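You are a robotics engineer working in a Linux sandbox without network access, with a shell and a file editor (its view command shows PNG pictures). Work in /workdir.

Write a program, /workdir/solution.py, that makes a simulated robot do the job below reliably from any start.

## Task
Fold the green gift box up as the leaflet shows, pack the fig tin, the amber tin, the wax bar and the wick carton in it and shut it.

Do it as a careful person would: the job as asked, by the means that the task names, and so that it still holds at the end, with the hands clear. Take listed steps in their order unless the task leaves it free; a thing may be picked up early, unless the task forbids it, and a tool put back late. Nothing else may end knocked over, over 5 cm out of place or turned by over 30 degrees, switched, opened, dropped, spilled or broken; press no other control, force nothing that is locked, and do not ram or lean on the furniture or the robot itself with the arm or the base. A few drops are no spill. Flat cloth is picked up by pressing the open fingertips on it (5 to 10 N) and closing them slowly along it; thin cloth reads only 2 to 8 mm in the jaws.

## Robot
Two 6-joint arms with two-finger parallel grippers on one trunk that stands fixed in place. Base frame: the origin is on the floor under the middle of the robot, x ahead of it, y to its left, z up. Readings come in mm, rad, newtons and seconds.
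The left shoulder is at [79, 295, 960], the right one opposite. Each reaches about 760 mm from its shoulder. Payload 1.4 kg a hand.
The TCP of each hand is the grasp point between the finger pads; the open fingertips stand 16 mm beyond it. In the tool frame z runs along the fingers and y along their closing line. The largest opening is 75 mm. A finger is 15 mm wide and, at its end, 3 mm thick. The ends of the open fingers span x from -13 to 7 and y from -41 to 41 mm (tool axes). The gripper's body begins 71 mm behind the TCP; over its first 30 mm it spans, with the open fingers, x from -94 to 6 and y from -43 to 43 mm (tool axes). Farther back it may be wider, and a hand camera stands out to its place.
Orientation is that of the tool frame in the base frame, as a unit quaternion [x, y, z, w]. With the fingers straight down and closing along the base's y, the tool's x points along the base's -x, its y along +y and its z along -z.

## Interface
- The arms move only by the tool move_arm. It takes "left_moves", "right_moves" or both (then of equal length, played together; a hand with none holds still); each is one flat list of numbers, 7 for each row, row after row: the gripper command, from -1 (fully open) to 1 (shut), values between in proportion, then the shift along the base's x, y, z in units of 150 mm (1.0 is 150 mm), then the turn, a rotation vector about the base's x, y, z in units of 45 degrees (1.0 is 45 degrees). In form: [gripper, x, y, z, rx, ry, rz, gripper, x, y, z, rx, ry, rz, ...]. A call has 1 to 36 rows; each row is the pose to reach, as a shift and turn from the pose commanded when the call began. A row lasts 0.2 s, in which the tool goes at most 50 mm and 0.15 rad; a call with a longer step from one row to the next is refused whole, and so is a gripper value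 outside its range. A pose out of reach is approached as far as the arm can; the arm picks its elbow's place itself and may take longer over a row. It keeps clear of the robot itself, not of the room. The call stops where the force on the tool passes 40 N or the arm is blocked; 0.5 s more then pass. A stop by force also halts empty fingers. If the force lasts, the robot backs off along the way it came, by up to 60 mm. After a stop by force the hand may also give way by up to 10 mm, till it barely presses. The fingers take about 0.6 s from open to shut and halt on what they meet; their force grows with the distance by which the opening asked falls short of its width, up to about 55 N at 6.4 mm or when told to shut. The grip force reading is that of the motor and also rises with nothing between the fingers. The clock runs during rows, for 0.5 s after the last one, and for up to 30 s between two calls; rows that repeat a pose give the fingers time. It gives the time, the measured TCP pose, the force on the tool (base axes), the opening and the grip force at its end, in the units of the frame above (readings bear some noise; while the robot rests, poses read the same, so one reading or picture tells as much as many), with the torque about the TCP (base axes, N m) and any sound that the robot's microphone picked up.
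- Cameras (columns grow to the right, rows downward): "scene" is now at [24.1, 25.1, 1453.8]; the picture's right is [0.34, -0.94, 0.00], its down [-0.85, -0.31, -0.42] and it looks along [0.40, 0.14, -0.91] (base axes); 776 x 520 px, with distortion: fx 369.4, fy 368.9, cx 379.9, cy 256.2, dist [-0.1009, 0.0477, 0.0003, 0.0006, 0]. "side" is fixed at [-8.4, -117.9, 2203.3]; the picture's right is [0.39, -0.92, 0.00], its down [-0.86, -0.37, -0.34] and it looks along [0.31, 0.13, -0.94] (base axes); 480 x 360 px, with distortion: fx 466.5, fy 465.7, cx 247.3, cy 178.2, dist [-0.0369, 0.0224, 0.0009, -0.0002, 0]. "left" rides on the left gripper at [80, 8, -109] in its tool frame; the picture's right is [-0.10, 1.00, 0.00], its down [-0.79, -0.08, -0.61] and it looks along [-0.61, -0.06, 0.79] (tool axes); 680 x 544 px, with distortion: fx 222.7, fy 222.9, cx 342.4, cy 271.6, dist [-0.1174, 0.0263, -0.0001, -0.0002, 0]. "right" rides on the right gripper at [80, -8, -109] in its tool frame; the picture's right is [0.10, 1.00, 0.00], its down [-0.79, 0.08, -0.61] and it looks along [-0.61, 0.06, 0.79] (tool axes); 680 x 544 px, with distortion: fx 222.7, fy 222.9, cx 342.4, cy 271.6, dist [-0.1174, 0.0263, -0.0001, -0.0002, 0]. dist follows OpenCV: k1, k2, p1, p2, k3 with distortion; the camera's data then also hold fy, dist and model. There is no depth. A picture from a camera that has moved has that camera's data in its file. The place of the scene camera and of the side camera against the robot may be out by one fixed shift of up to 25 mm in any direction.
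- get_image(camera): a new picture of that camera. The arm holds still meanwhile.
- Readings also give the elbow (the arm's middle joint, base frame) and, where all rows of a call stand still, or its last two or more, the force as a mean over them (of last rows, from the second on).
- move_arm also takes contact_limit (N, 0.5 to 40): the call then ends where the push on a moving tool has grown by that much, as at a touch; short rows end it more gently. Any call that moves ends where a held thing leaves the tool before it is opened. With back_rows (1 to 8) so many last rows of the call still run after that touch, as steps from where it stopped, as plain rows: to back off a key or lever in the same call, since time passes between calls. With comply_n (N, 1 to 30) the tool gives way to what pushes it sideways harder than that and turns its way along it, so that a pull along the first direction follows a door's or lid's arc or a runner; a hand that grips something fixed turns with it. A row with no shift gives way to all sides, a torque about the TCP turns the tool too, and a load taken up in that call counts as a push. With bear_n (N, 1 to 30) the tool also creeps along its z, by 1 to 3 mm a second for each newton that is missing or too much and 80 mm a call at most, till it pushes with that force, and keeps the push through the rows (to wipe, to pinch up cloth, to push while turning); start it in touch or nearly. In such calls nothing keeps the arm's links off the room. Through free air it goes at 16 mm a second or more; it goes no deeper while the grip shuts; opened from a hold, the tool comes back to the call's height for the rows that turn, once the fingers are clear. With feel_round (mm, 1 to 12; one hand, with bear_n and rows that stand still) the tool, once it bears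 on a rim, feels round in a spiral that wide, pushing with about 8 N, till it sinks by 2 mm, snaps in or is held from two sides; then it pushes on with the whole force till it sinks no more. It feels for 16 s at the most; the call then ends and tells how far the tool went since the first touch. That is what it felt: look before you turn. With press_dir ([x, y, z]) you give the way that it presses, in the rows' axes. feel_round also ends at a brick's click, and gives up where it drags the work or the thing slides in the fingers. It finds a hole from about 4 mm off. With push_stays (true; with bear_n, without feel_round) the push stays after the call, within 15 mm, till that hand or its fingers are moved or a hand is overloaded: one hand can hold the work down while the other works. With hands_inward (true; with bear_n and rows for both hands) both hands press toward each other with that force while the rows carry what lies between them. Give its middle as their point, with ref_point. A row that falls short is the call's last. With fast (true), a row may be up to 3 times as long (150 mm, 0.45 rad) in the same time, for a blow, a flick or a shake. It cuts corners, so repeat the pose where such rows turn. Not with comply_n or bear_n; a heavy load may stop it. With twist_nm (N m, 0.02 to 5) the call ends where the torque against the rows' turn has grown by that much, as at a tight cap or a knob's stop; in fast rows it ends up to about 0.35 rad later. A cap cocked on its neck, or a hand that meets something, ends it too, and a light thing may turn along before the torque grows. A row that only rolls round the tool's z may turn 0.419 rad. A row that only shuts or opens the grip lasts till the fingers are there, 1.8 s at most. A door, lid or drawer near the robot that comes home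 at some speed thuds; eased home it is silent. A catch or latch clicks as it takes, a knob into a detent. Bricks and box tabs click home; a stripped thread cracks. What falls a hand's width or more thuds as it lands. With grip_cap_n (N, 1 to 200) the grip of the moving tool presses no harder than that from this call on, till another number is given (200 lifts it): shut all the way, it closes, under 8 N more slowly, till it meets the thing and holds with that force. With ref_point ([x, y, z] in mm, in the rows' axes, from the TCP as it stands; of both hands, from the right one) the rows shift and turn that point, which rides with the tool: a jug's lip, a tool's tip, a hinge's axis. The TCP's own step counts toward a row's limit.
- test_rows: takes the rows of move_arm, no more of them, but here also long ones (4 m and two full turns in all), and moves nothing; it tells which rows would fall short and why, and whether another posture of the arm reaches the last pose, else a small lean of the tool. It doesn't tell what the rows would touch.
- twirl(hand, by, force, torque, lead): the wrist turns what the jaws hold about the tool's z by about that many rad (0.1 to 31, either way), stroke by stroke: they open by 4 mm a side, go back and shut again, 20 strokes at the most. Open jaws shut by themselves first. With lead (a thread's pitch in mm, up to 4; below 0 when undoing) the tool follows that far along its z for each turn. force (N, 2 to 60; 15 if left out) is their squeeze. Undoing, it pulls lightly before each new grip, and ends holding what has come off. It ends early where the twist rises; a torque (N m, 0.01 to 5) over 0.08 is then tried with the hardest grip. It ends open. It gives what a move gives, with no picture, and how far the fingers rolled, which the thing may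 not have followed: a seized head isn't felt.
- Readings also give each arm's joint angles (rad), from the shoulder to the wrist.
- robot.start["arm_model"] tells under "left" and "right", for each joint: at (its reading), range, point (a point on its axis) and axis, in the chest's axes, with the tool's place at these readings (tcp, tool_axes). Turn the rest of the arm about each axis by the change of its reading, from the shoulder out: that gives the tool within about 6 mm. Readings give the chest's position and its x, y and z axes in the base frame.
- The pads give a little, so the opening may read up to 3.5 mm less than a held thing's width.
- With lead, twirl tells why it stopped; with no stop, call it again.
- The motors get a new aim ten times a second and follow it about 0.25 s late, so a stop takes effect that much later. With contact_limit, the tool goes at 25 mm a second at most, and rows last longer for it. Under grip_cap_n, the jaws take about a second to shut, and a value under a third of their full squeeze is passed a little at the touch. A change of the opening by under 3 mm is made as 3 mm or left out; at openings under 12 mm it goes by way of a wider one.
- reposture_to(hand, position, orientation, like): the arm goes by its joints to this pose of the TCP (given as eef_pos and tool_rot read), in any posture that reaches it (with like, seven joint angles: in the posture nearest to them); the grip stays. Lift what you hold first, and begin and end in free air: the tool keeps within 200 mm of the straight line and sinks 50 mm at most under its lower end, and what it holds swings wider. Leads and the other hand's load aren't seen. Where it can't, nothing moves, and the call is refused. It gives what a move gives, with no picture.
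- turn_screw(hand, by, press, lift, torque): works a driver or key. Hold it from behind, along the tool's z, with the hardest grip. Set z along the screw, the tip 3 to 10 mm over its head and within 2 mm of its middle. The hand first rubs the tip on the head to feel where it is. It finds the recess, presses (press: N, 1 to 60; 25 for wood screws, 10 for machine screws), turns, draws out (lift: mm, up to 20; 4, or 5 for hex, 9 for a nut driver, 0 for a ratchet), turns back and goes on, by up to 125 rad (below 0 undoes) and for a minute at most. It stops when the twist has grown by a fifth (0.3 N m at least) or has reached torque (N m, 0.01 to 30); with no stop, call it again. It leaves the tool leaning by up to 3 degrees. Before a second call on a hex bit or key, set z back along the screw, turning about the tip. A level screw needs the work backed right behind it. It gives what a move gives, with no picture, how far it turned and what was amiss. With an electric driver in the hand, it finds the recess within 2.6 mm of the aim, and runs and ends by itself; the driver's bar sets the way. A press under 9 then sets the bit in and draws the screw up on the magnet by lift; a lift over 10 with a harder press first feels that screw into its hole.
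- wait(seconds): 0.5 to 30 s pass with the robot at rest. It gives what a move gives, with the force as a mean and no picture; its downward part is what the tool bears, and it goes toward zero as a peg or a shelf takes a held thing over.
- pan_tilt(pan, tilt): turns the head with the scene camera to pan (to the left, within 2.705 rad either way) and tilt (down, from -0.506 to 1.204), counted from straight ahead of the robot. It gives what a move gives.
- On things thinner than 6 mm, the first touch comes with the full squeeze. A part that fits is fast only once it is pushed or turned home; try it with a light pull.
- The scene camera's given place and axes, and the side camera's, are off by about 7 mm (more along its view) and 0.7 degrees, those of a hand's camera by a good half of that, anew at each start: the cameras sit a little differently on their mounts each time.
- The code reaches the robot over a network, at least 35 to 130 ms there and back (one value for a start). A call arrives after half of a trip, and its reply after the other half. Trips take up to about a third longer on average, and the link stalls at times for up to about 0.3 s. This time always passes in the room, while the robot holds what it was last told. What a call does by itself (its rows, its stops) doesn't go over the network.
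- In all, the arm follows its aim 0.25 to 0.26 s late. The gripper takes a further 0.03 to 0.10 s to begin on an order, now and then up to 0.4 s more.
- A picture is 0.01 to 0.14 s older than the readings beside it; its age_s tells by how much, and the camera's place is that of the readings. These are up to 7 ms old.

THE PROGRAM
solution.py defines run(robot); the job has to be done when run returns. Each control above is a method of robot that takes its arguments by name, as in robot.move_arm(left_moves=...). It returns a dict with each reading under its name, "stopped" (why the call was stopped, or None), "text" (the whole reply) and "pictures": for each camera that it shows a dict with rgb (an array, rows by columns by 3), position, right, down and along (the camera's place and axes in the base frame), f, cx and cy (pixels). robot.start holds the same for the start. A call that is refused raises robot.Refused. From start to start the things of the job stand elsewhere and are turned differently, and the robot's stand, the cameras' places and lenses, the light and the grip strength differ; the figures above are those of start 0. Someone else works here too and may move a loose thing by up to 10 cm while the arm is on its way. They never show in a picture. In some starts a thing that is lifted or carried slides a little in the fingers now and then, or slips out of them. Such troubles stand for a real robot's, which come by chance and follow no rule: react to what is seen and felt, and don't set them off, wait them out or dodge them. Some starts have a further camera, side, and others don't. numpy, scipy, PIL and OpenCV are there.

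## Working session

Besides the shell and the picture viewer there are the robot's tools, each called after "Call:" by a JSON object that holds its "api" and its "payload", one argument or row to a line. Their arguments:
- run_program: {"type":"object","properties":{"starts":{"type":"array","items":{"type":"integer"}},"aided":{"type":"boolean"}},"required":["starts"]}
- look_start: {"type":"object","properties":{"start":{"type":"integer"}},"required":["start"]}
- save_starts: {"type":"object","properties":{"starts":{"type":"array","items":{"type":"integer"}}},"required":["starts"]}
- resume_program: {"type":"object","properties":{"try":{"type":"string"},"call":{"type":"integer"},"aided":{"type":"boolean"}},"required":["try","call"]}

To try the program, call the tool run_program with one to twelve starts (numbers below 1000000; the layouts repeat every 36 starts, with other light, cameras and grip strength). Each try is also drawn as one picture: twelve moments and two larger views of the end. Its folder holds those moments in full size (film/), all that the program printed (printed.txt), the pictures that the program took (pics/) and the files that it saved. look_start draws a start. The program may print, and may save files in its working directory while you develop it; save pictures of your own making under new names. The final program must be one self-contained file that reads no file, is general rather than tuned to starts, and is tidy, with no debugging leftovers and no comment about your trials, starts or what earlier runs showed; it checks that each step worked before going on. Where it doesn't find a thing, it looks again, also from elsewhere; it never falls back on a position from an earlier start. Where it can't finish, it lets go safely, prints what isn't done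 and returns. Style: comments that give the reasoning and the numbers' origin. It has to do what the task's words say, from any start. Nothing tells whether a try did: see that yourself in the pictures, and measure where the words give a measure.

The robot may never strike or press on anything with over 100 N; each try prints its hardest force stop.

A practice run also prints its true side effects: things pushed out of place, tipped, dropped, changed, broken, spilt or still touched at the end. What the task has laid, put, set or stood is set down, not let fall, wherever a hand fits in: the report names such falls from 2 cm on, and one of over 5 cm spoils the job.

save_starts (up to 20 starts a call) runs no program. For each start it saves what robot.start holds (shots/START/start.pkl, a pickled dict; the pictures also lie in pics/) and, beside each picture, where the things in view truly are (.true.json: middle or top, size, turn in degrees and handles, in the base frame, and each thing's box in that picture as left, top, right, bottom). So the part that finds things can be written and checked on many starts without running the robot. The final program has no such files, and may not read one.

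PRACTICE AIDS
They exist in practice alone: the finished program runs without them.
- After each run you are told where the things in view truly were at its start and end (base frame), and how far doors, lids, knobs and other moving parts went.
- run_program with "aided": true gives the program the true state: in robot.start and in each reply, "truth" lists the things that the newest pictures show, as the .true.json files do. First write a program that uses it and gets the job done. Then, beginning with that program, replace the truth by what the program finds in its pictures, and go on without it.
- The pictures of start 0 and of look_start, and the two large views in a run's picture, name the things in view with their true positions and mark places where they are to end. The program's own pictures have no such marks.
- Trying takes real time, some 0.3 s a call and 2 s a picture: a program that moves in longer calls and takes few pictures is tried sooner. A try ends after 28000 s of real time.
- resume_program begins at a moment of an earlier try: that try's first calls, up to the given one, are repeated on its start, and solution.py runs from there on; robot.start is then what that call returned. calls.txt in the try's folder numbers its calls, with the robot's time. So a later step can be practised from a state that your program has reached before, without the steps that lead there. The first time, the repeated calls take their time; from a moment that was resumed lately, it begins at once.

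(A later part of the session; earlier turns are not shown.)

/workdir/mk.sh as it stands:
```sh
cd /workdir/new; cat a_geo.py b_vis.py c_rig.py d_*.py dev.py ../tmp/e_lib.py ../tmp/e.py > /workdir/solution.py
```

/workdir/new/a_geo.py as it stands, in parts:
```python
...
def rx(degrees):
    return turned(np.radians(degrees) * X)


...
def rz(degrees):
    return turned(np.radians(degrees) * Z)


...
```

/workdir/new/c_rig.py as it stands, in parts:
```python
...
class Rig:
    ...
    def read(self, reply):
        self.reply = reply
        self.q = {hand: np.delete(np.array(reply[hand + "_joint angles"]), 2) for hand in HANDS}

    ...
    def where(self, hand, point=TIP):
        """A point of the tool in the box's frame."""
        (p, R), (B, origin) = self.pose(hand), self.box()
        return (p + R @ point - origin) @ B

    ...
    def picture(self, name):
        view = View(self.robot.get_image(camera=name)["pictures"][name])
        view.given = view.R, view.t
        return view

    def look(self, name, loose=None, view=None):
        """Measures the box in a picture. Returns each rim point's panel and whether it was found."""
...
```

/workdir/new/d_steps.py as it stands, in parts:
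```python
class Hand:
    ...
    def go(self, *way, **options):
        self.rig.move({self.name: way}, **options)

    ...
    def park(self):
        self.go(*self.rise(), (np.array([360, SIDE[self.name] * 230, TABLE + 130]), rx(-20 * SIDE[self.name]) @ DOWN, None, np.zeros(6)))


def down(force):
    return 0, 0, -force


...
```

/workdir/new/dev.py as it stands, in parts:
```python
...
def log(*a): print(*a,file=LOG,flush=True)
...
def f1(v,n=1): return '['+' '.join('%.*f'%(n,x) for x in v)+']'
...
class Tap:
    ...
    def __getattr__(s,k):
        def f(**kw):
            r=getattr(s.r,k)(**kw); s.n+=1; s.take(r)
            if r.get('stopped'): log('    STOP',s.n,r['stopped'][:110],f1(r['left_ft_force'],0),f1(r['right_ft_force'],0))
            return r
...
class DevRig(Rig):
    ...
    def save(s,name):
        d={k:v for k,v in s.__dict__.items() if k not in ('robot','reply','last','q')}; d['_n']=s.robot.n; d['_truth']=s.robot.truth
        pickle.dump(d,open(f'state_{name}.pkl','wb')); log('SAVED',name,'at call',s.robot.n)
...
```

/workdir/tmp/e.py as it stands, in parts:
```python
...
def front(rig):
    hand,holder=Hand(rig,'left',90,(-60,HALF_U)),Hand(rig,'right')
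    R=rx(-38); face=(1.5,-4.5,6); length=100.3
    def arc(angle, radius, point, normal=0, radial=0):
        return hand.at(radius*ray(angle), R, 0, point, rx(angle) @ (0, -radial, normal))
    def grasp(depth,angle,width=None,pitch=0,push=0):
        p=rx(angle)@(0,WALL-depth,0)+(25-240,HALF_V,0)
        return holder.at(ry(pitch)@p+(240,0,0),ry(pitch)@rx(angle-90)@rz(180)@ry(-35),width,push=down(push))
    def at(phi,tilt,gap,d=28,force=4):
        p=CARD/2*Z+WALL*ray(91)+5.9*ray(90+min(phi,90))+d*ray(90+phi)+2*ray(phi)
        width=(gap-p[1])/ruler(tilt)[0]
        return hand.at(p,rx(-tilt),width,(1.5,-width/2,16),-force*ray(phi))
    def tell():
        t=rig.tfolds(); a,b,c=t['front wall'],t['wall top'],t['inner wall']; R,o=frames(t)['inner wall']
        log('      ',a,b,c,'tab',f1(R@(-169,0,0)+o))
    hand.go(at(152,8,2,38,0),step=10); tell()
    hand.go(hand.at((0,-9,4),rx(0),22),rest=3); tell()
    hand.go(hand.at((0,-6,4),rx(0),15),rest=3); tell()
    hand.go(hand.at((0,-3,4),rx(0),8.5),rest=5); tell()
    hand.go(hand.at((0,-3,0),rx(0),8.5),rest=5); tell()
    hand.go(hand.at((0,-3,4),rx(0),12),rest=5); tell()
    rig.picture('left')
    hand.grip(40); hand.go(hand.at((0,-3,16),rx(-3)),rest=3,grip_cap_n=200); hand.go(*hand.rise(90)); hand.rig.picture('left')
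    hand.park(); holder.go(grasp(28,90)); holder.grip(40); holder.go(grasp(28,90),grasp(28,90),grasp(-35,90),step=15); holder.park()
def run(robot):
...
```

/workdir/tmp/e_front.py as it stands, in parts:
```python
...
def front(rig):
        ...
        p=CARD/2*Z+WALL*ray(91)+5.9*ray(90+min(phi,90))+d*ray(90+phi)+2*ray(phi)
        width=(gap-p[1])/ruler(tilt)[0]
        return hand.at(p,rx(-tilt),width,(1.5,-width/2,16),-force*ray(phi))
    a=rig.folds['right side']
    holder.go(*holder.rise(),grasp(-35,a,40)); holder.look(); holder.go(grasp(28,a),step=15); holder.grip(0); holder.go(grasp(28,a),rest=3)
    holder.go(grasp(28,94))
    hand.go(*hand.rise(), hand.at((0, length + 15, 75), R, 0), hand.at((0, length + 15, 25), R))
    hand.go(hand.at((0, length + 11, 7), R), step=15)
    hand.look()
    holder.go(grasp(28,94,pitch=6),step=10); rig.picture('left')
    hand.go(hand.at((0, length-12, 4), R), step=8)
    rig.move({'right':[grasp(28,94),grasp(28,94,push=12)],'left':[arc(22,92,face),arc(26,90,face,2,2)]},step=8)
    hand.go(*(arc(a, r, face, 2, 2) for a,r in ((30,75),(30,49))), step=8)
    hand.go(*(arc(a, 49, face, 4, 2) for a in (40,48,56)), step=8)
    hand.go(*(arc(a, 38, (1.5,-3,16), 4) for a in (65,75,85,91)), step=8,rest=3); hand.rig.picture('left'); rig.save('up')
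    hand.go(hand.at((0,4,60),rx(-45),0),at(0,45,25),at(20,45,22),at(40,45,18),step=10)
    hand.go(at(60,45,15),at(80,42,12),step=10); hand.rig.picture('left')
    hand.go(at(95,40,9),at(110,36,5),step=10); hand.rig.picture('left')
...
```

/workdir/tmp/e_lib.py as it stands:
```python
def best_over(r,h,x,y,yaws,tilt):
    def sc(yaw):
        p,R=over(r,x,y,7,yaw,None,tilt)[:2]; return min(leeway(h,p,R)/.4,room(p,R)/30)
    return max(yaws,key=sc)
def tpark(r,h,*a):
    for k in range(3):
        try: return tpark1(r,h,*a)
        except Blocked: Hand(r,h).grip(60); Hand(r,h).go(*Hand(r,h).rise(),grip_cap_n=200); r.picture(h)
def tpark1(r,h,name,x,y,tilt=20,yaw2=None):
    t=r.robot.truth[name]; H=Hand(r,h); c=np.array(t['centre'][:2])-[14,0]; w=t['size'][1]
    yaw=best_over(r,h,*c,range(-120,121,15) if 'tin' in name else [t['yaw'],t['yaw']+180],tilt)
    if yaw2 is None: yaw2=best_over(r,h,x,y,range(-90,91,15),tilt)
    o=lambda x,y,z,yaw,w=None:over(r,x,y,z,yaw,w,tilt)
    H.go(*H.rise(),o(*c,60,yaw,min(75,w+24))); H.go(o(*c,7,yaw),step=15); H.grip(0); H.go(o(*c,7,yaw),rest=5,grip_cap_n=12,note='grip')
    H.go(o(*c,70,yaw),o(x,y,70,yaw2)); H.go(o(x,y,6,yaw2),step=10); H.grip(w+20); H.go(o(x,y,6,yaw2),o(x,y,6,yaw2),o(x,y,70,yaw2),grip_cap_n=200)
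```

Call:
{"api": "resume_program", "payload": {
  "try": "043_start13",
  "call": 192,
  "aided": true
}}

```text
start 13: the program ran to its end; ended at 432 s after 17 calls; force stops 0; side effects: none; picture: runs/046_start13/film.png
truly, at the start (base frame, mm): green gift box middle [398.0, -27.0, 741.0], turned -88.0 degrees; fig tin middle [269.0, -210.0, 749.0], turned -6.0 degrees; green gift box inside top [400.0, -27.0, 742.0], turned -88.0 degrees; amber tin middle [400.0, -235.0, 749.0], turned 120.0 degrees; wax bar middle [327.0, 194.0, 749.0], turned -88.0 degrees; wick carton middle [246.0, 240.0, 749.0], turned -96.0 degrees; green gift box right side middle [403.0, -138.0, 741.0], turned to -0.0 degrees (shut 90.0, open 0.0); green gift box right front ear middle [311.0, -141.0, 741.0], turned to -0.0 degrees (shut 90.0, open 0.0); green gift box left side middle [394.0, 83.0, 741.0], turned to -0.0 degrees (shut 90.0, open 0.0); green gift box left front ear middle [302.0, 80.0, 741.0], turned to -0.0 degrees (shut 90.0, open 0.0); green gift box right back ear middle [492.0, -134.0, 741.0], turned to 0.0 degrees (shut 90.0, open 0.0); green gift box front wall middle [308.0, -31.0, 741.0], turned to -0.0 degrees (shut 90.0, open 0.0); green gift box left back ear middle [483.0, 87.0, 741.0], turned to 0.0 degrees (shut 90.0, open 0.0); green gift box wall top middle [281.0, -32.0, 741.0], turned to -0.0 degrees (shut 90.0, open 0.0); green gift box inner wall middle [254.0, -33.0, 741.0], turned to -0.0 degrees (shut 90.0, open 0.0); green gift box back wall middle [488.0, -24.0, 741.0], turned to -0.0 degrees (shut 90.0, open 0.0)
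truly, at the end (base frame, mm): green gift box middle [393.0, 24.0, 741.0], turned 179.0 degrees; fig tin middle [578.0, -306.0, 749.0], turned -156.0 degrees; green gift box inside top [393.0, 22.0, 743.0], turned 179.0 degrees; amber tin middle [639.0, -252.0, 749.0], turned 136.0 degrees; wax bar middle [344.0, 374.0, 749.0], turned 90.0 degrees; wick carton middle [284.0, 451.0, 749.0], turned -106.0 degrees; green gift box lid flap middle [388.0, -233.0, 741.0], turned to 0.0 degrees (shut 90.0, open 0.0); green gift box wall top middle [395.0, 118.0, 782.0], turned to 51.5 degrees (shut 90.0, open 0.0); green gift box lid middle [390.0, -152.0, 741.0], turned to 0.0 degrees (shut 90.0, open 0.0); green gift box inner wall middle [394.0, 95.0, 792.0], turned to 60.7 degrees (shut 90.0, open 0.0); green gift box front wall middle [395.0, 104.0, 761.0], turned to 52.1 degrees (shut 90.0, open 0.0); green gift box right lid wing middle [289.0, -153.0, 741.0], turned to 0.4 degrees (shut 90.0, open 0.0); green gift box right front ear middle [334.0, 88.0, 769.0], turned to 89.4 degrees (shut 90.0, open 0.0); green gift box left lid wing middle [490.0, -157.0, 741.0], turned to 0.7 degrees (shut 90.0, open 0.0); green gift box left front ear middle [454.0, 87.0, 768.0], turned to 87.0 degrees (shut 90.0, open 0.0); green gift box back wall middle [391.0, -66.0, 741.0], turned to -0.0 degrees (shut 90.0, open 0.0)
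truly, parts that move: green gift box right side turns from 90 (shut) to 0 (open) degrees: -0 at the start, -0 to 91.8 on the way, 83.5 at the end; green gift box right front ear turns from 90 (shut) to 0 (open) degrees: -0 at the start, -0 to 94 on the way, 89.4 at the end; green gift box left side turns from 90 (shut) to 0 (open) degrees: -0 at the start, -0 to -0 on the way, -0 at the end; green gift box left front ear turns from 90 (shut) to 0 (open) degrees: -0 at the start, -0 to 115.7 on the way, 87 at the end; green gift box right back ear turns from 90 (shut) to 0 (open) degrees: 0 at the start, 0 to 90.6 on the way, 90.6 at the end; green gift box front wall turns from 90 (shut) to 0 (open) degrees: -0 at the start, -0 to 90.6 on the way, 52.1 at the end; green gift box left back ear turns from 90 (shut) to 0 (open) degrees: 0 at the start, 0 to 90.4 on the way, 90.4 at the end; green gift box wall top turns from 90 (shut) to 0 (open) degrees: -0 at the start, -0 to 99.8 on the way, 51.5 at the end
```

```bash
cd /workdir; ./L 0 220
```

```text
193  l [-53 -60 15] is [-51 -60 20] F [-3 -2 6] w28.7 g2  iw=42 wt=100
       90.5 99.8 42.4 tab [-29.6 0.0 9.3]
194  l [-56 -60 4] is [-55 -60 15] F [-4 -3 7] w21.1 g4  iw=58 lfe=91
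       90.5 99.7 58.5 tab [-41.5 0.0 2.7]
    STOP 195 stopped in row 4 (left hand): the held thing left the tool; the commanded pose is now the measured one [1 0 -0] [-0 -1 2]
196  l [-60 -60 4] is [-59 -59 14] F [2 3 8] w15.0 g8  iw=90 rfe=90 wt=78
       90.5 78.3 89.7 tab [-49.5 0.0 2.5]
    STOP 197 stopped in row 5 (left hand): the held thing left the tool; the commanded pose is now the measured one [1 -0 -0] [-1 -1 2]
198  l [-62 -60 4] is [-62 -59 14] F [2 3 6] w8.7 g5  iw=107 wt=71
       90.4 71.1 107.3 tab [-58.5 0.0 2.2]
199  l [-62 -60 0] is [-62 -60 12] F [-1 -1 8] w8.7 g4  
       90.3 71.2 107.3 tab [-58.6 0.0 2.2]
200  l [-62 -60 4] is [-63 -59 12] F [0 0 1] w11.8 g0  
       90.2 70.5 107.9 tab [-58.6 0.0 2.3]
202  l [-62 -60 16] is [-63 -62 14] F [2 2 -1] w39.7 g0  
203  l [-63 -62 90] is [-64 -62 89] F [0 0 -2] w39.7 g0  
205  l [-200 -26 116] is [-201 -26 115] F [0 -3 0] w39.7 g0  
206  r [25 -86 21] is [27 -88 16] F [-1 3 -1] w1.5 g58  fw=52 iw=62 rs=90 wt=52
207  r [25 -86 84] is [26 -88 81] F [-1 0 -2] w39.5 g0  lfe=87 rs=84
208  r [249 -20 116] is [251 -21 113] F [-1 -4 0] w39.5 g0  
   look 209 scene  359/437  box [379 26] -91.0 off [-14.3 1.9 -1.1] 0.0 
SAVED front at call 209
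{'right side': 83.5, 'right front ear': 89.4, 'left side': 70.6, 'left front ear': 87.0, 'right back ear': 90.6, 'front wall': 52.1, 'left back ear': 90.4, 'wall top': 51.5, 'inner wall': 60.7, 'back wall': -0.0, 'left w
```

```bash
cd /workdir; python3 - <<'E'
s=open('tmp/e.py').read()
a=s.index("    hand.go(hand.at((0,-3,0),rx(0),8.5)"); b=s.index("    hand.park(); holder.go")
s=s[:a]+'''    y=hand.where()[1]; log('wall at',y)
    hand.go(hand.at((0,y,12),rx(0),12),rest=3); tell()
    hand.go(hand.at((0,y,12),rx(0),30),hand.at((0,y,70),rx(0),30),hand.at((60,y,70),rz(-90),75)); tell(); rig.save('caught')
    rig.picture('left')
    hand.go(hand.at((60,y-2,50),rz(-90),75),step=8,rest=3); tell()
    for f in (8,16,24,30):
        hand.go(hand.at((60,y-2,50),rz(-90),75,push=down(f)),rest=3); tell()
    hand.go(hand.at((60,y-2,50),rz(-90)),hand.at((60,y-2,90),rz(-90))); tell(); rig.picture('left')
'''+s[b:]
open('tmp/e.py','w').write(s)
E
sh mk.sh
```

```text
(no output)
```

Call:
{"api": "resume_program", "payload": {
  "try": "043_start13",
  "call": 192,
  "aided": true
}}

```text
start 13: the program crashed; ended at 420 s after 7 calls; force stops 0; side effects: gift right side is still touched; picture: runs/047_start13/film.png
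truly, at the start (base frame, mm): green gift box middle [398.0, -27.0, 741.0], turned -88.0 degrees; fig tin middle [269.0, -210.0, 749.0], turned -6.0 degrees; green gift box inside top [400.0, -27.0, 742.0], turned -88.0 degrees; amber tin middle [400.0, -235.0, 749.0], turned 120.0 degrees; wax bar middle [327.0, 194.0, 749.0], turned -88.0 degrees; wick carton middle [246.0, 240.0, 749.0], turned -96.0 degrees; green gift box right side middle [403.0, -138.0, 741.0], turned to -0.0 degrees (shut 90.0, open 0.0); green gift box right front ear middle [311.0, -141.0, 741.0], turned to -0.0 degrees (shut 90.0, open 0.0); green gift box left side middle [394.0, 83.0, 741.0], turned to -0.0 degrees (shut 90.0, open 0.0); green gift box left front ear middle [302.0, 80.0, 741.0], turned to -0.0 degrees (shut 90.0, open 0.0); green gift box right back ear middle [492.0, -134.0, 741.0], turned to 0.0 degrees (shut 90.0, open 0.0); green gift box front wall middle [308.0, -31.0, 741.0], turned to -0.0 degrees (shut 90.0, open 0.0); green gift box left back ear middle [483.0, 87.0, 741.0], turned to 0.0 degrees (shut 90.0, open 0.0); green gift box wall top middle [281.0, -32.0, 741.0], turned to -0.0 degrees (shut 90.0, open 0.0); green gift box inner wall middle [254.0, -33.0, 741.0], turned to -0.0 degrees (shut 90.0, open 0.0); green gift box back wall middle [488.0, -24.0, 741.0], turned to -0.0 degrees (shut 90.0, open 0.0)
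truly, at the end (base frame, mm): green gift box middle [397.0, 25.0, 741.0], turned 180.0 degrees; fig tin middle [578.0, -306.0, 749.0], turned -156.0 degrees; green gift box inside top [397.0, 24.0, 742.0], turned 180.0 degrees; amber tin middle [639.0, -252.0, 749.0], turned 136.0 degrees; wax bar middle [344.0, 374.0, 749.0], turned 90.0 degrees; wick carton middle [284.0, 451.0, 749.0], turned -106.0 degrees; green gift box right side middle [311.0, 25.0, 766.0], turned to 91.6 degrees (shut 90.0, open 0.0); green gift box right back ear middle [337.0, -37.0, 765.0], turned to 90.6 degrees (shut 90.0, open 0.0); green gift box wall top middle [397.0, 88.0, 790.0], turned to 78.9 degrees (shut 90.0, open 0.0); green gift box inner wall middle [397.0, 85.0, 767.0], turned to 100.1 degrees (shut 90.0, open 0.0); green gift box front wall middle [397.0, 91.0, 766.0], turned to 89.8 degrees (shut 90.0, open 0.0); green gift box back wall middle [396.0, -65.0, 741.0], turned to 0.0 degrees (shut 90.0, open 0.0); green gift box left front ear middle [454.0, 88.0, 766.0], turned to 89.6 degrees (shut 90.0, open 0.0); green gift box right lid wing middle [296.0, -153.0, 741.0], turned to 0.4 degrees (shut 90.0, open 0.0); green gift box left side middle [483.0, 25.0, 766.0], turned to 88.8 degrees (shut 90.0, open 0.0); green gift box left back ear middle [457.0, -37.0, 766.0], turned to 90.4 degrees (shut 90.0, open 0.0)
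truly, parts that move: green gift box right side turns from 90 (shut) to 0 (open) degrees: -0 at the start, -0 to 91.8 on the way, 91.6 at the end; green gift box right front ear turns from 90 (shut) to 0 (open) degrees: -0 at the start, -0 to 94 on the way, 89.6 at the end; green gift box left side turns from 90 (shut) to 0 (open) degrees: -0 at the start, -0 to 88.8 on the way, 88.8 at the end; green gift box left front ear turns from 90 (shut) to 0 (open) degrees: -0 at the start, -0 to 115.7 on the way, 89.6 at the end; green gift box right back ear turns from 90 (shut) to 0 (open) degrees: 0 at the start, 0 to 90.6 on the way, 90.6 at the end; green gift box front wall turns from 90 (shut) to 0 (open) degrees: -0 at the start, -0 to 90.6 on the way, 89.8 at the end; green gift box left back ear turns from 90 (shut) to 0 (open) degrees: 0 at the start, 0 to 90.4 on the way, 90.4 at the end; green gift box wall top turns from 90 (shut) to 0 (open) degrees: -0 at the start, -0 to 99.8 on the way, 78.9 at the end
Traceback (most recent call last):
  File "solution.py", line 952, in run
    front(r); r.unsure(3,2); r.look('scene'); r.save('front'); log(r.tfolds())
    ~~~~~^^^
  File "solution.py", line 943, in front
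    hand.go(hand.at((0,y,12),rx(0),30),hand.at((0,y,70),rx(0),30),hand.at((60,y,70),rz(-90),75)); tell(); rig.save('caught')
    ~~~~~~~^^^^^^^^^^^^^^^^^^^^^^^^^^^^^^^^^^^^^^^^^^^^^^^^^^^^^^^^^^^^^^^^^^^^^^^^^^^^^^^^^^^^^
  File "solution.py", line 688, in go
    self.rig.move({self.name: way}, **options)
    ~~~~~~~~~~~~~^^^^^^^^^^^^^^^^^^^^^^^^^^^^^
  File "solution.py", line 895, in move
    try: Rig.move(s,ways,**kw)
         ~~~~~~~~^^^^^^^^^^^^^
  File "solution.py", line 655, in move
    raise Blocked(stop)
<run_path>.Blocked: the left arm falls short
```

```bash
cd /workdir; ./L 0 220
```

```text
193  l [-53 -60 15] is [-52 -61 19] F [-4 -3 6] w27.4 g2  iw=44 wt=100
       90.5 99.8 44.4 tab [-31.0 0.0 8.3]
194  l [-56 -60 4] is [-55 -61 14] F [-3 -3 7] w21.3 g3  iw=58 lfe=91
       90.5 99.8 58.3 tab [-41.4 0.0 2.7]
    STOP 195 stopped in row 4 (left hand): the held thing left the tool; the commanded pose is now the measured one [0 0 -0] [0 -0 0]
196  l [-60 -60 4] is [-61 -58 7] F [-1 0 1] w14.6 g0  iw=102 rfe=90 wt=77 BOX[396 25 741 -90 0]
       89.6 77.0 102.0 tab [-58.9 0.0 1.7]
197  l [-62 -60 4] is [-64 -58 6] F [1 1 0] w12.3 g0  
       90.0 78.2 100.8 tab [-58.9 0.0 1.6]
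wall at -1.7382645436278708
198  l [-64 -60 12] is [-66 -60 8] F [2 2 -2] w11.8 g1  iw=100 wt=78
       89.9 78.5 100.5 tab [-58.9 0.0 1.5]
199  l [-64 0 70] is [-66 -29 70] F [-2 -4 0] w55.9 g0 ['left SHORT: row 11 (row 11: the arm would meet the other arm; short by 4.0 mm and 0.087 rad)'] ls=89
```

```bash
cd /workdir; python3 - <<'E'
s=open('tmp/e.py').read()
s=s.replace("hand.at((60,y,70),rz(-90),75)","hand.at((70,y,70),rz(60),0)").replace("(60,y-2,50),rz(-90),75","(70,-4,50),rz(60),0").replace("(60,y-2,50),rz(-90)","(70,-4,50),rz(60)").replace("(60,y-2,90),rz(-90)","(70,-4,90),rz(60)")
s=s.replace("""    rig.picture('left')
    hand.go(hand.at((70,-4""","""    hand.look()
    hand.go(hand.at((70,-4""")
open('tmp/e.py','w').write(s)
E
sh mk.sh
```

```text
(no output)
```

Call:
{"api": "resume_program", "payload": {
  "try": "043_start13",
  "call": 192,
  "aided": true
}}

```text
start 13: the program crashed; ended at 419 s after 7 calls; force stops 0; side effects: gift right side is still touched; picture: runs/048_start13/film.png
truly, at the start (base frame, mm): green gift box middle [398.0, -27.0, 741.0], turned -88.0 degrees; fig tin middle [269.0, -210.0, 749.0], turned -6.0 degrees; green gift box inside top [400.0, -27.0, 742.0], turned -88.0 degrees; amber tin middle [400.0, -235.0, 749.0], turned 120.0 degrees; wax bar middle [327.0, 194.0, 749.0], turned -88.0 degrees; wick carton middle [246.0, 240.0, 749.0], turned -96.0 degrees; green gift box right side middle [403.0, -138.0, 741.0], turned to -0.0 degrees (shut 90.0, open 0.0); green gift box right front ear middle [311.0, -141.0, 741.0], turned to -0.0 degrees (shut 90.0, open 0.0); green gift box left side middle [394.0, 83.0, 741.0], turned to -0.0 degrees (shut 90.0, open 0.0); green gift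 box left front ear middle [302.0, 80.0, 741.0], turned to -0.0 degrees (shut 90.0, open 0.0); green gift box right back ear middle [492.0, -134.0, 741.0], turned to 0.0 degrees (shut 90.0, open 0.0); green gift box front wall middle [308.0, -31.0, 741.0], turned to -0.0 degrees (shut 90.0, open 0.0); green gift box left back ear middle [483.0, 87.0, 741.0], turned to 0.0 degrees (shut 90.0, open 0.0); green gift box wall top middle [281.0, -32.0, 741.0], turned to -0.0 degrees (shut 90.0, open 0.0); green gift box inner wall middle [254.0, -33.0, 741.0], turned to -0.0 degrees (shut 90.0, open 0.0); green gift box back wall middle [488.0, -24.0, 741.0], turned to -0.0 degrees (shut 90.0, open 0.0)
truly, at the end (base frame, mm): green gift box middle [396.0, 24.0, 741.0], turned 180.0 degrees; fig tin middle [578.0, -306.0, 749.0], turned -156.0 degrees; green gift box inside top [395.0, 22.0, 742.0], turned 180.0 degrees; amber tin middle [639.0, -252.0, 749.0], turned 136.0 degrees; wax bar middle [344.0, 374.0, 749.0], turned 90.0 degrees; wick carton middle [284.0, 451.0, 749.0], turned -106.0 degrees; green gift box right side middle [310.0, 24.0, 766.0], turned to 91.6 degrees (shut 90.0, open 0.0); green gift box wall top middle [396.0, 86.0, 790.0], turned to 76.1 degrees (shut 90.0, open 0.0); green gift box right back ear middle [336.0, -38.0, 765.0], turned to 90.6 degrees (shut 90.0, open 0.0); green gift box inner wall middle [396.0, 83.0, 767.0], turned to 102.8 degrees (shut 90.0, open 0.0); green gift box front wall middle [396.0, 89.0, 766.0], turned to 89.9 degrees (shut 90.0, open 0.0); green gift box left front ear middle [454.0, 86.0, 766.0], turned to 89.6 degrees (shut 90.0, open 0.0); green gift box back wall middle [395.0, -66.0, 741.0], turned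 to 0.0 degrees (shut 90.0, open 0.0); green gift box left side middle [482.0, 23.0, 766.0], turned to 88.7 degrees (shut 90.0, open 0.0); green gift box right lid wing middle [294.0, -154.0, 741.0], turned to 0.4 degrees (shut 90.0, open 0.0); green gift box left back ear middle [455.0, -39.0, 766.0], turned to 90.4 degrees (shut 90.0, open 0.0)
truly, parts that move: green gift box right side turns from 90 (shut) to 0 (open) degrees: -0 at the start, -0 to 91.8 on the way, 91.6 at the end; green gift box right front ear turns from 90 (shut) to 0 (open) degrees: -0 at the start, -0 to 94 on the way, 89.6 at the end; green gift box left side turns from 90 (shut) to 0 (open) degrees: -0 at the start, -0 to 88.7 on the way, 88.7 at the end; green gift box left front ear turns from 90 (shut) to 0 (open) degrees: -0 at the start, -0 to 115.7 on the way, 89.6 at the end; green gift box right back ear turns from 90 (shut) to 0 (open) degrees: 0 at the start, 0 to 90.6 on the way, 90.6 at the end; green gift box front wall turns from 90 (shut) to 0 (open) degrees: -0 at the start, -0 to 90.6 on the way, 89.9 at the end; green gift box left back ear turns from 90 (shut) to 0 (open) degrees: 0 at the start, 0 to 90.4 on the way, 90.4 at the end; green gift box wall top turns from 90 (shut) to 0 (open) degrees: -0 at the start, -0 to 99.8 on the way, 76.1 at the end
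Traceback (most recent call last):
  File "solution.py", line 952, in run
    front(r); r.unsure(3,2); r.look('scene'); r.save('front'); log(r.tfolds())
    ~~~~~^^^
  File "solution.py", line 943, in front
    hand.go(hand.at((0,y,12),rx(0),30),hand.at((0,y,70),rx(0),30),hand.at((70,y,70),rz(60),0)); tell(); rig.save('caught')
    ~~~~~~~^^^^^^^^^^^^^^^^^^^^^^^^^^^^^^^^^^^^^^^^^^^^^^^^^^^^^^^^^^^^^^^^^^^^^^^^^^^^^^^^^^^
  File "solution.py", line 688, in go
    self.rig.move({self.name: way}, **options)
    ~~~~~~~~~~~~~^^^^^^^^^^^^^^^^^^^^^^^^^^^^^
  File "solution.py", line 895, in move
    try: Rig.move(s,ways,**kw)
         ~~~~~~~~^^^^^^^^^^^^^
  File "solution.py", line 655, in move
    raise Blocked(stop)
<run_path>.Blocked: the left arm falls short
```

```bash
cd /workdir; ./L 0 220
```

```text
193  l [-53 -60 15] is [-51 -60 20] F [-3 -2 6] w28.7 g2  iw=42 wt=100
       90.5 99.8 42.4 tab [-29.6 0.0 9.3]
194  l [-56 -60 4] is [-55 -60 15] F [-4 -3 7] w21.1 g4  iw=58 lfe=91
       90.5 99.8 58.3 tab [-41.4 0.0 2.7]
195  l [-60 -60 4] is [-58 -60 15] F [1 3 7] w15.4 g9  iw=88 rfe=90 wt=80
       90.5 79.5 87.8 tab [-48.9 0.0 2.5]
    STOP 196 stopped in row 3 (left hand): the held thing left the tool; the commanded pose is now the measured one [1 0 1] [-1 -1 2]
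197  l [-62 -60 4] is [-63 -57 9] F [-1 -2 1] w8.9 g1  iw=104 wt=74
       90.0 74.5 104.4 tab [-58.9 0.0 1.9]
wall at -2.5250821569627817
198  l [-63 -60 12] is [-65 -60 10] F [0 -0 -2] w12.0 g0  
       90.0 75.1 103.8 tab [-58.9 0.0 1.9]
199  l [-63 10 70] is [-64 7 68] F [-3 -6 -2] w0.0 g44 ['left SHORT: row 12 (row 12: the arm would meet the other arm; short by 4.0 mm and 0.052 rad)'] iw=103 ls=89 wt=76 BOX[396 24 741 -90 0]
```

```bash
cd /workdir; ls runs/048_start13/film; python3 - <<'E'
import cv2,glob
f=sorted(glob.glob('/workdir/runs/048_start13/film/*'))
im=cv2.imread('/workdir/runs/048_start13/film.png'); print(im.shape)
cv2.imwrite('/workdir/tmp/a.png',im[-int(im.shape[0]*.42):])
E
```

```text
00_400s.png
01_400s.png
02_400s.png
03_400s.png
04_400s.png
05_400s.png
06_419s.png
07_419s.png
08_419s.png
09_419s.png
10_419s.png
11_419s.png
(1000, 1280, 3)
```

View /workdir/tmp/a.png

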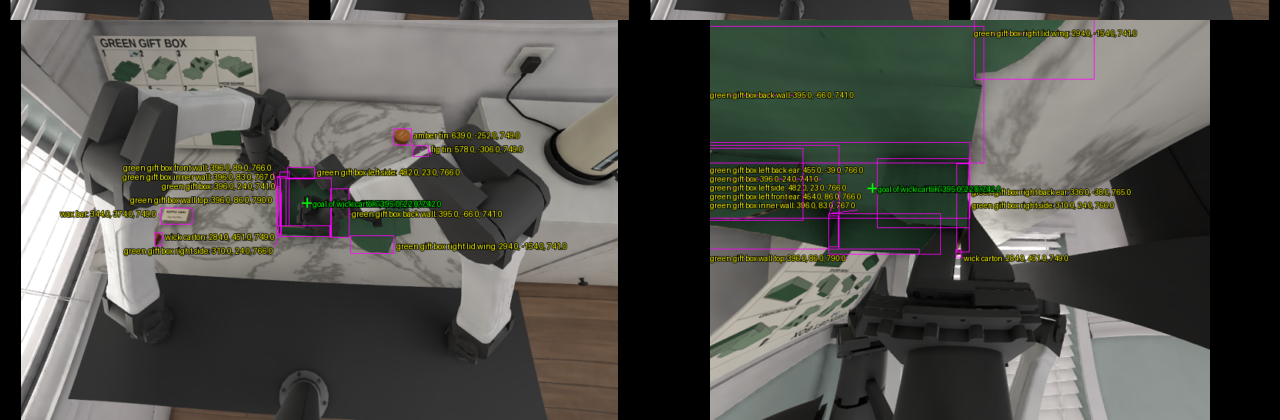

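```bash
cd /workdir; python3 - <<'E'
s=open('tmp/e.py').read()
s=s.replace("hand.at((70,y,70),rz(60),0)","hand.at((80,y,70),rz(20),10),hand.at((115,y,70),rz(60),0)").replace("(70,-4,","(115,-4,")
open('tmp/e.py','w').write(s)
E
sh mk.sh
```

```text
(no output)
```

Call:
{"api": "resume_program", "payload": {
  "try": "043_start13",
  "call": 192,
  "aided": true
}}

```text
start 13: the program ran to its end; ended at 441 s after 21 calls; force stops 0; side effects: none; picture: runs/049_start13/film.png
truly, at the start (base frame, mm): green gift box middle [398.0, -27.0, 741.0], turned -88.0 degrees; fig tin middle [269.0, -210.0, 749.0], turned -6.0 degrees; green gift box inside top [400.0, -27.0, 742.0], turned -88.0 degrees; amber tin middle [400.0, -235.0, 749.0], turned 120.0 degrees; wax bar middle [327.0, 194.0, 749.0], turned -88.0 degrees; wick carton middle [246.0, 240.0, 749.0], turned -96.0 degrees; green gift box right side middle [403.0, -138.0, 741.0], turned to -0.0 degrees (shut 90.0, open 0.0); green gift box right front ear middle [311.0, -141.0, 741.0], turned to -0.0 degrees (shut 90.0, open 0.0); green gift box left side middle [394.0, 83.0, 741.0], turned to -0.0 degrees (shut 90.0, open 0.0); green gift box left front ear middle [302.0, 80.0, 741.0], turned to -0.0 degrees (shut 90.0, open 0.0); green gift box right back ear middle [492.0, -134.0, 741.0], turned to 0.0 degrees (shut 90.0, open 0.0); green gift box front wall middle [308.0, -31.0, 741.0], turned to -0.0 degrees (shut 90.0, open 0.0); green gift box left back ear middle [483.0, 87.0, 741.0], turned to 0.0 degrees (shut 90.0, open 0.0); green gift box wall top middle [281.0, -32.0, 741.0], turned to -0.0 degrees (shut 90.0, open 0.0); green gift box inner wall middle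 [254.0, -33.0, 741.0], turned to -0.0 degrees (shut 90.0, open 0.0); green gift box back wall middle [488.0, -24.0, 741.0], turned to -0.0 degrees (shut 90.0, open 0.0)
truly, at the end (base frame, mm): green gift box middle [393.0, 24.0, 741.0], turned 179.0 degrees; fig tin middle [578.0, -306.0, 749.0], turned -156.0 degrees; green gift box inside top [393.0, 23.0, 743.0], turned 179.0 degrees; amber tin middle [639.0, -252.0, 749.0], turned 136.0 degrees; wax bar middle [344.0, 374.0, 749.0], turned 90.0 degrees; wick carton middle [284.0, 451.0, 749.0], turned -106.0 degrees; green gift box lid flap middle [388.0, -232.0, 741.0], turned to 0.0 degrees (shut 90.0, open 0.0); green gift box lid middle [389.0, -151.0, 741.0], turned to 0.0 degrees (shut 90.0, open 0.0); green gift box wall top middle [394.0, 88.0, 791.0], turned to 71.5 degrees (shut 90.0, open 0.0); green gift box right lid wing middle [289.0, -152.0, 741.0], turned to 0.4 degrees (shut 90.0, open 0.0); green gift box front wall middle [394.0, 90.0, 766.0], turned to 89.6 degrees (shut 90.0, open 0.0); green gift box inner wall middle [394.0, 84.0, 768.0], turned to 105.7 degrees (shut 90.0, open 0.0); green gift box right front ear middle [337.0, 89.0, 765.0], turned to 89.6 degrees (shut 90.0, open 0.0); green gift box left lid wing middle [490.0, -156.0, 741.0], turned to 0.7 degrees (shut 90.0, open 0.0); green gift box back wall middle [391.0, -65.0, 741.0], turned to -0.0 degrees (shut 90.0, open 0.0); green gift box right back ear middle [332.0, -37.0, 765.0], turned to 90.6 degrees (shut 90.0, open 0.0)
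truly, parts that move: green gift box right side turns from 90 (shut) to 0 (open) degrees: -0 at the start, -0 to 91.8 on the way, 90.1 at the end; green gift box right front ear turns from 90 (shut) to 0 (open) degrees: -0 at the start, -0 to 94 on the way, 89.6 at the end; green gift box left side turns from 90 (shut) to 0 (open) degrees: -0 at the start, -0 to 88.6 on the way, 88.5 at the end; green gift box left front ear turns from 90 (shut) to 0 (open) degrees: -0 at the start, -0 to 115.7 on the way, 89.6 at the end; green gift box right back ear turns from 90 (shut) to 0 (open) degrees: 0 at the start, 0 to 90.6 on the way, 90.6 at the end; green gift box front wall turns from 90 (shut) to 0 (open) degrees: -0 at the start, -0 to 90.6 on the way, 89.6 at the end; green gift box left back ear turns from 90 (shut) to 0 (open) degrees: 0 at the start, 0 to 90.4 on the way, 90.4 at the end; green gift box wall top turns from 90 (shut) to 0 (open) degrees: -0 at the start, -0 to 99.8 on the way, 71.5 at the end
```

```bash
cd /workdir; ./L 0 220
```

```text
193  l [-53 -60 15] is [-51 -60 20] F [-3 -2 6] w28.7 g2  iw=42 wt=100
       90.5 99.8 42.4 tab [-29.6 0.0 9.3]
194  l [-56 -60 4] is [-55 -60 15] F [-4 -3 7] w21.1 g4  iw=58 lfe=91
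       90.5 99.7 58.5 tab [-41.5 0.0 2.7]
    STOP 195 stopped in row 4 (left hand): the held thing left the tool; the commanded pose is now the measured one [1 0 -0] [-0 -1 2]
196  l [-60 -60 4] is [-59 -59 14] F [2 3 8] w15.0 g8  iw=90 rfe=90 wt=78
       90.5 78.3 89.7 tab [-49.5 0.0 2.5]
    STOP 197 stopped in row 5 (left hand): the held thing left the tool; the commanded pose is now the measured one [1 -0 -0] [-1 -1 2]
198  l [-62 -60 4] is [-62 -59 14] F [2 3 6] w8.7 g5  iw=107 wt=71
       90.4 71.1 107.3 tab [-58.5 0.0 2.2]
wall at -3.2745721480561016
199  l [-62 -60 12] is [-62 -60 15] F [-1 -1 -1] w11.6 g0  
       90.3 70.5 107.9 tab [-58.6 0.0 2.3]
200  l [-62 55 70] is [-63 56 69] F [-2 -4 -1] w0.0 g44  ls=88
       90.2 70.6 107.6 tab [-58.4 0.0 2.3]
SAVED caught at call 200
   look 201 left  98/154 moved [1.9 -2.1 0.0] box [382 25] -90.6 off [-13.2 1.9 -1.1] 0.4 
202  l [-61 55 50] is [-63 55 51] F [0 -0 3] w0.0 g45  
       90.1 70.8 107.2 tab [-58.2 0.0 2.3]
203  l [-61 55 50] is [-62 54 49] F [-0 -0 10] w0.0 g44  
       90.0 71.1 106.9 tab [-58.2 0.0 2.3]
204  l [-61 55 50] is [-62 54 48] F [-2 -3 16] w0.0 g44  
       90.0 71.4 106.6 tab [-58.2 0.0 2.3]
205  l [-61 55 50] is [-62 53 46] F [-1 -1 23] w0.0 g44  
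       89.9 71.6 106.2 tab [-58.0 0.0 2.3]
206  l [-61 55 50] is [-63 50 41] F [-1 0 28] w0.0 g45  
       89.9 71.9 106.0 tab [-58.1 0.0 2.2]
207  l [-61 55 90] is [-61 55 90] F [-1 -4 -2] w0.0 g44  
       89.8 71.4 106.3 tab [-57.9 0.0 2.3]
209  l [-199 -25 116] is [-201 -26 114] F [1 1 -0] w0.0 g45  
210  r [25 -86 21] is [25 -88 17] F [-1 2 -2] w1.5 g58  iw=106 rs=90
211  r [25 -86 84] is [26 -89 80] F [2 -0 -2] w39.5 g0  
212  r [250 -21 116] is [253 -23 113] F [-1 -4 0] w39.5 g0  
   look 213 scene  399/434  box [379 27] -91.0 off [-13.7 2.9 -1.1] 0.0 
SAVED front at call 213
{'right side': 90.1, 'right front ear': 89.6, 'left side': 88.5, 'left front ear': 89.6, 'right back ear': 90.6, 'front wall': 89.6, 'left back ear': 90.4, 'wall top': 71.5, 'inner wall': 105.7, 'back wall': -0.0, 'left 
```

```bash
cd /workdir; python3 - <<'E'
s=open('tmp/e.py').read()
s=s.replace("    y=hand.where()[1]; log","""    hand.go(hand.at((0,-3,10),rx(2),4),rest=3); tell()
    hand.go(hand.at((0,-3,10),rx(2),8.5),rest=4); tell()
    y=hand.where()[1]; log""")
open('tmp/e.py','w').write(s)
s=open('new/dev.py').read()
s=s.replace("""            if r.get('stopped')""","""            for l in r.get('text','').split('\\n'):
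                if re.search('click|sound|heard|thud|crack',l): log('    SOUND',s.n,l[:150],[k for k in r if 'sound' in k or 'hear' in k])
            if r.get('stopped')""").replace("r['stopped'][:110],f1(r['left_ft_force'],0),f1(r['right_ft_force'],0)","r['stopped'][11:70]")
open('new/dev.py','w').write(s)
E
sh mk.sh
```

```text
(no output)
```

Call:
{"api": "resume_program", "payload": {
  "try": "043_start13",
  "call": 192,
  "aided": true
}}

```text
start 13: the program ran to its end; ended at 443 s after 22 calls; force stops 0; side effects: none; picture: runs/050_start13/film.png
truly, at the start (base frame, mm): green gift box middle [398.0, -27.0, 741.0], turned -88.0 degrees; fig tin middle [269.0, -210.0, 749.0], turned -6.0 degrees; green gift box inside top [400.0, -27.0, 742.0], turned -88.0 degrees; amber tin middle [400.0, -235.0, 749.0], turned 120.0 degrees; wax bar middle [327.0, 194.0, 749.0], turned -88.0 degrees; wick carton middle [246.0, 240.0, 749.0], turned -96.0 degrees; green gift box right side middle [403.0, -138.0, 741.0], turned to -0.0 degrees (shut 90.0, open 0.0); green gift box right front ear middle [311.0, -141.0, 741.0], turned to -0.0 degrees (shut 90.0, open 0.0); green gift box left side middle [394.0, 83.0, 741.0], turned to -0.0 degrees (shut 90.0, open 0.0); green gift box left front ear middle [302.0, 80.0, 741.0], turned to -0.0 degrees (shut 90.0, open 0.0); green gift box right back ear middle [492.0, -134.0, 741.0], turned to 0.0 degrees (shut 90.0, open 0.0); green gift box front wall middle [308.0, -31.0, 741.0], turned to -0.0 degrees (shut 90.0, open 0.0); green gift box left back ear middle [483.0, 87.0, 741.0], turned to 0.0 degrees (shut 90.0, open 0.0); green gift box wall top middle [281.0, -32.0, 741.0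], turned to -0.0 degrees (shut 90.0, open 0.0); green gift box inner wall middle [254.0, -33.0, 741.0], turned to -0.0 degrees (shut 90.0, open 0.0); green gift box back wall middle [488.0, -24.0, 741.0], turned to -0.0 degrees (shut 90.0, open 0.0)
truly, at the end (base frame, mm): green gift box middle [392.0, 24.0, 741.0], turned 179.0 degrees; fig tin middle [578.0, -306.0, 749.0], turned -156.0 degrees; green gift box inside top [392.0, 23.0, 743.0], turned 179.0 degrees; amber tin middle [639.0, -252.0, 749.0], turned 136.0 degrees; wax bar middle [344.0, 374.0, 749.0], turned 90.0 degrees; wick carton middle [284.0, 451.0, 749.0], turned -106.0 degrees; green gift box lid flap middle [387.0, -233.0, 741.0], turned to 0.0 degrees (shut 90.0, open 0.0); green gift box lid middle [389.0, -151.0, 741.0], turned to -0.0 degrees (shut 90.0, open 0.0); green gift box wall top middle [393.0, 87.0, 790.0], turned to 90.2 degrees (shut 90.0, open 0.0); green gift box right lid wing middle [288.0, -153.0, 741.0], turned to 0.5 degrees (shut 90.0, open 0.0); green gift box front wall middle [393.0, 90.0, 766.0], turned to 89.4 degrees (shut 90.0, open 0.0); green gift box inner wall middle [393.0, 84.0, 766.0], turned to 88.9 degrees (shut 90.0, open 0.0); green gift box left lid wing middle [489.0, -156.0, 741.0], turned to 0.7 degrees (shut 90.0, open 0.0); green gift box back wall middle [390.0, -66.0, 741.0], turned to 0.0 degrees (shut 90.0, open 0.0); green gift box right back ear middle [332.0, -37.0, 765.0], turned to 90.6 degrees (shut 90.0, open 0.0); green gift box left back ear middle [450.0, -39.0, 766.0], turned to 90.4 degrees (shut 90.0, open 0.0)
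truly, parts that move: green gift box right side turns from 90 (shut) to 0 (open) degrees: -0 at the start, -0 to 91.8 on the way, 91.6 at the end; green gift box right front ear turns from 90 (shut) to 0 (open) degrees: -0 at the start, -0 to 94 on the way, 89.6 at the end; green gift box left side turns from 90 (shut) to 0 (open) degrees: -0 at the start, -0 to 89.2 on the way, 89.2 at the end; green gift box left front ear turns from 90 (shut) to 0 (open) degrees: -0 at the start, -0 to 115.7 on the way, 89.6 at the end; green gift box right back ear turns from 90 (shut) to 0 (open) degrees: 0 at the start, 0 to 90.6 on the way, 90.6 at the end; green gift box front wall turns from 90 (shut) to 0 (open) degrees: -0 at the start, -0 to 90.6 on the way, 89.4 at the end; green gift box left back ear turns from 90 (shut) to 0 (open) degrees: 0 at the start, 0 to 90.4 on the way, 90.4 at the end; green gift box wall top turns from 90 (shut) to 0 (open) degrees: -0 at the start, -0 to 99.8 on the way, 90.2 at the end
```

```bash
cd /workdir; ./L 0 220
```

```text
193  l [-53 -60 15] is [-51 -60 20] F [-3 -2 6] w28.7 g2  iw=42 wt=100
       90.5 99.8 42.4 tab [-29.6 0.0 9.3]
194  l [-56 -60 4] is [-55 -60 15] F [-4 -3 7] w21.1 g4  iw=58 lfe=91
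       90.5 99.8 58.3 tab [-41.4 0.0 2.7]
195  l [-60 -60 4] is [-58 -60 14] F [1 3 7] w16.1 g10  iw=84 rfe=90 wt=82
       90.5 81.6 84.4 tab [-47.8 0.0 2.5]
    STOP 196 row 3 (left hand): the held thing left the tool; the comman
197  l [-62 -60 4] is [-63 -56 11] F [1 1 1] w9.3 g0  iw=104 wt=74
       90.3 74.5 104.4 tab [-58.9 0.0 1.9]
198  l [-62 -60 10] is [-62 -58 13] F [-3 -1 0] w7.0 g48  
       90.2 75.7 104.7 tab [-60.1 0.0 1.8]
199  l [-62 -60 10] is [-62 -58 13] F [-3 -2 -1] w8.6 g2  wt=76
       90.1 76.4 103.4 tab [-59.6 0.0 1.7]
wall at -3.4319215104552256
200  l [-62 -60 12] is [-63 -60 11] F [2 2 -1] w11.6 g0  iw=102
       90.1 76.8 102.2 tab [-58.9 0.0 1.7]
201  l [-62 55 70] is [-60 54 69] F [-2 -4 -0] w0.0 g45  ls=89
       90.0 77.5 101.5 tab [-58.9 0.0 1.6]
SAVED caught at call 201
   look 202 left  121/162 moved [1.3 -2.0 -0.1] box [382 25] -90.6 off [-13.2 0.8 -1.1] -0.6 
203  l [-61 55 50] is [-62 55 51] F [-0 -1 2] w0.0 g45  wt=78
       90.0 77.9 101.0 tab [-58.8 0.0 1.6]
    SOUND 204 heard: click, click ['heard']
204  l [-61 55 50] is [-62 55 49] F [0 1 9] w0.0 g44 ['heard: click, click'] iw=96 wt=83
       89.9 83.3 95.8 tab [-58.9 0.0 1.1]
205  l [-61 55 50] is [-62 54 47] F [-1 -1 16] w0.0 g45  
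       89.9 83.7 95.4 tab [-58.9 0.0 1.0]
206  l [-61 55 50] is [-62 53 45] F [-0 0 22] w0.0 g44  iw=90 wt=90
       90.0 89.6 89.5 tab [-58.8 0.0 0.4]
207  l [-61 55 50] is [-63 51 39] F [-1 -1 27] w0.0 g44  
       90.0 90.3 88.9 tab [-58.9 0.0 0.3]
208  l [-61 55 90] is [-60 56 90] F [-1 -0 -2] w0.0 g44  BOX[396 24 741 -90 0]
       90.0 90.3 88.9 tab [-58.9 0.0 0.3]
210  l [-199 -25 116] is [-201 -25 112] F [1 3 0] w0.0 g44  
211  r [25 -86 21] is [26 -89 16] F [-1 3 -1] w1.5 g58  BOX[392 24 743 -91 1]
212  r [25 -86 84] is [25 -90 80] F [1 0 -3] w39.5 g0  BOX[392 24 741 -91 0]
213  r [250 -21 116] is [253 -24 114] F [-1 -6 0] w39.5 g0  
   look 214 scene  394/434  box [378 27] -90.9 off [-13.9 2.7 -1.1] 0.1 
SAVED front at call 214
{'right side': 91.6, 'right front ear': 89.6, 'left side': 89.2, 'left front ear': 89.6, 'right back ear': 90.6, 'front wall': 89.4, 'left back ear': 90.4, 'wall top': 90.2, 'inner wall': 88.9, 'back wall': 0.0, 'left wi
```

```bash
cd /workdir; cp tmp/e.py tmp/e_lock.py; python3 - <<'E'
import cv2,glob,numpy as np
# leaflet close-up from a hand picture
fs=sorted(glob.glob('/workdir/runs/050_start13/pics/*left.png'))+sorted(glob.glob('/workdir/runs/050_start13/pics/*scene.png'))
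print(fs)
im=cv2.imread(fs[-1]); a=cv2.resize(im[10:190,80:330],None,fx=4,fy=4,interpolation=cv2.INTER_CUBIC)
b=cv2.resize(im[150:330,300:550],None,fx=4,fy=4,interpolation=cv2.INTER_CUBIC)
cv2.imwrite('/workdir/tmp/a.png',np.clip(np.hstack([a*1.2,b*1.8]),0,255).astype(np.uint8)[:,:1900])
E
```

```text
['/workdir/runs/050_start13/pics/249_left.png', '/workdir/runs/050_start13/pics/256_left.png', '/workdir/runs/050_start13/pics/261_scene.png']
```

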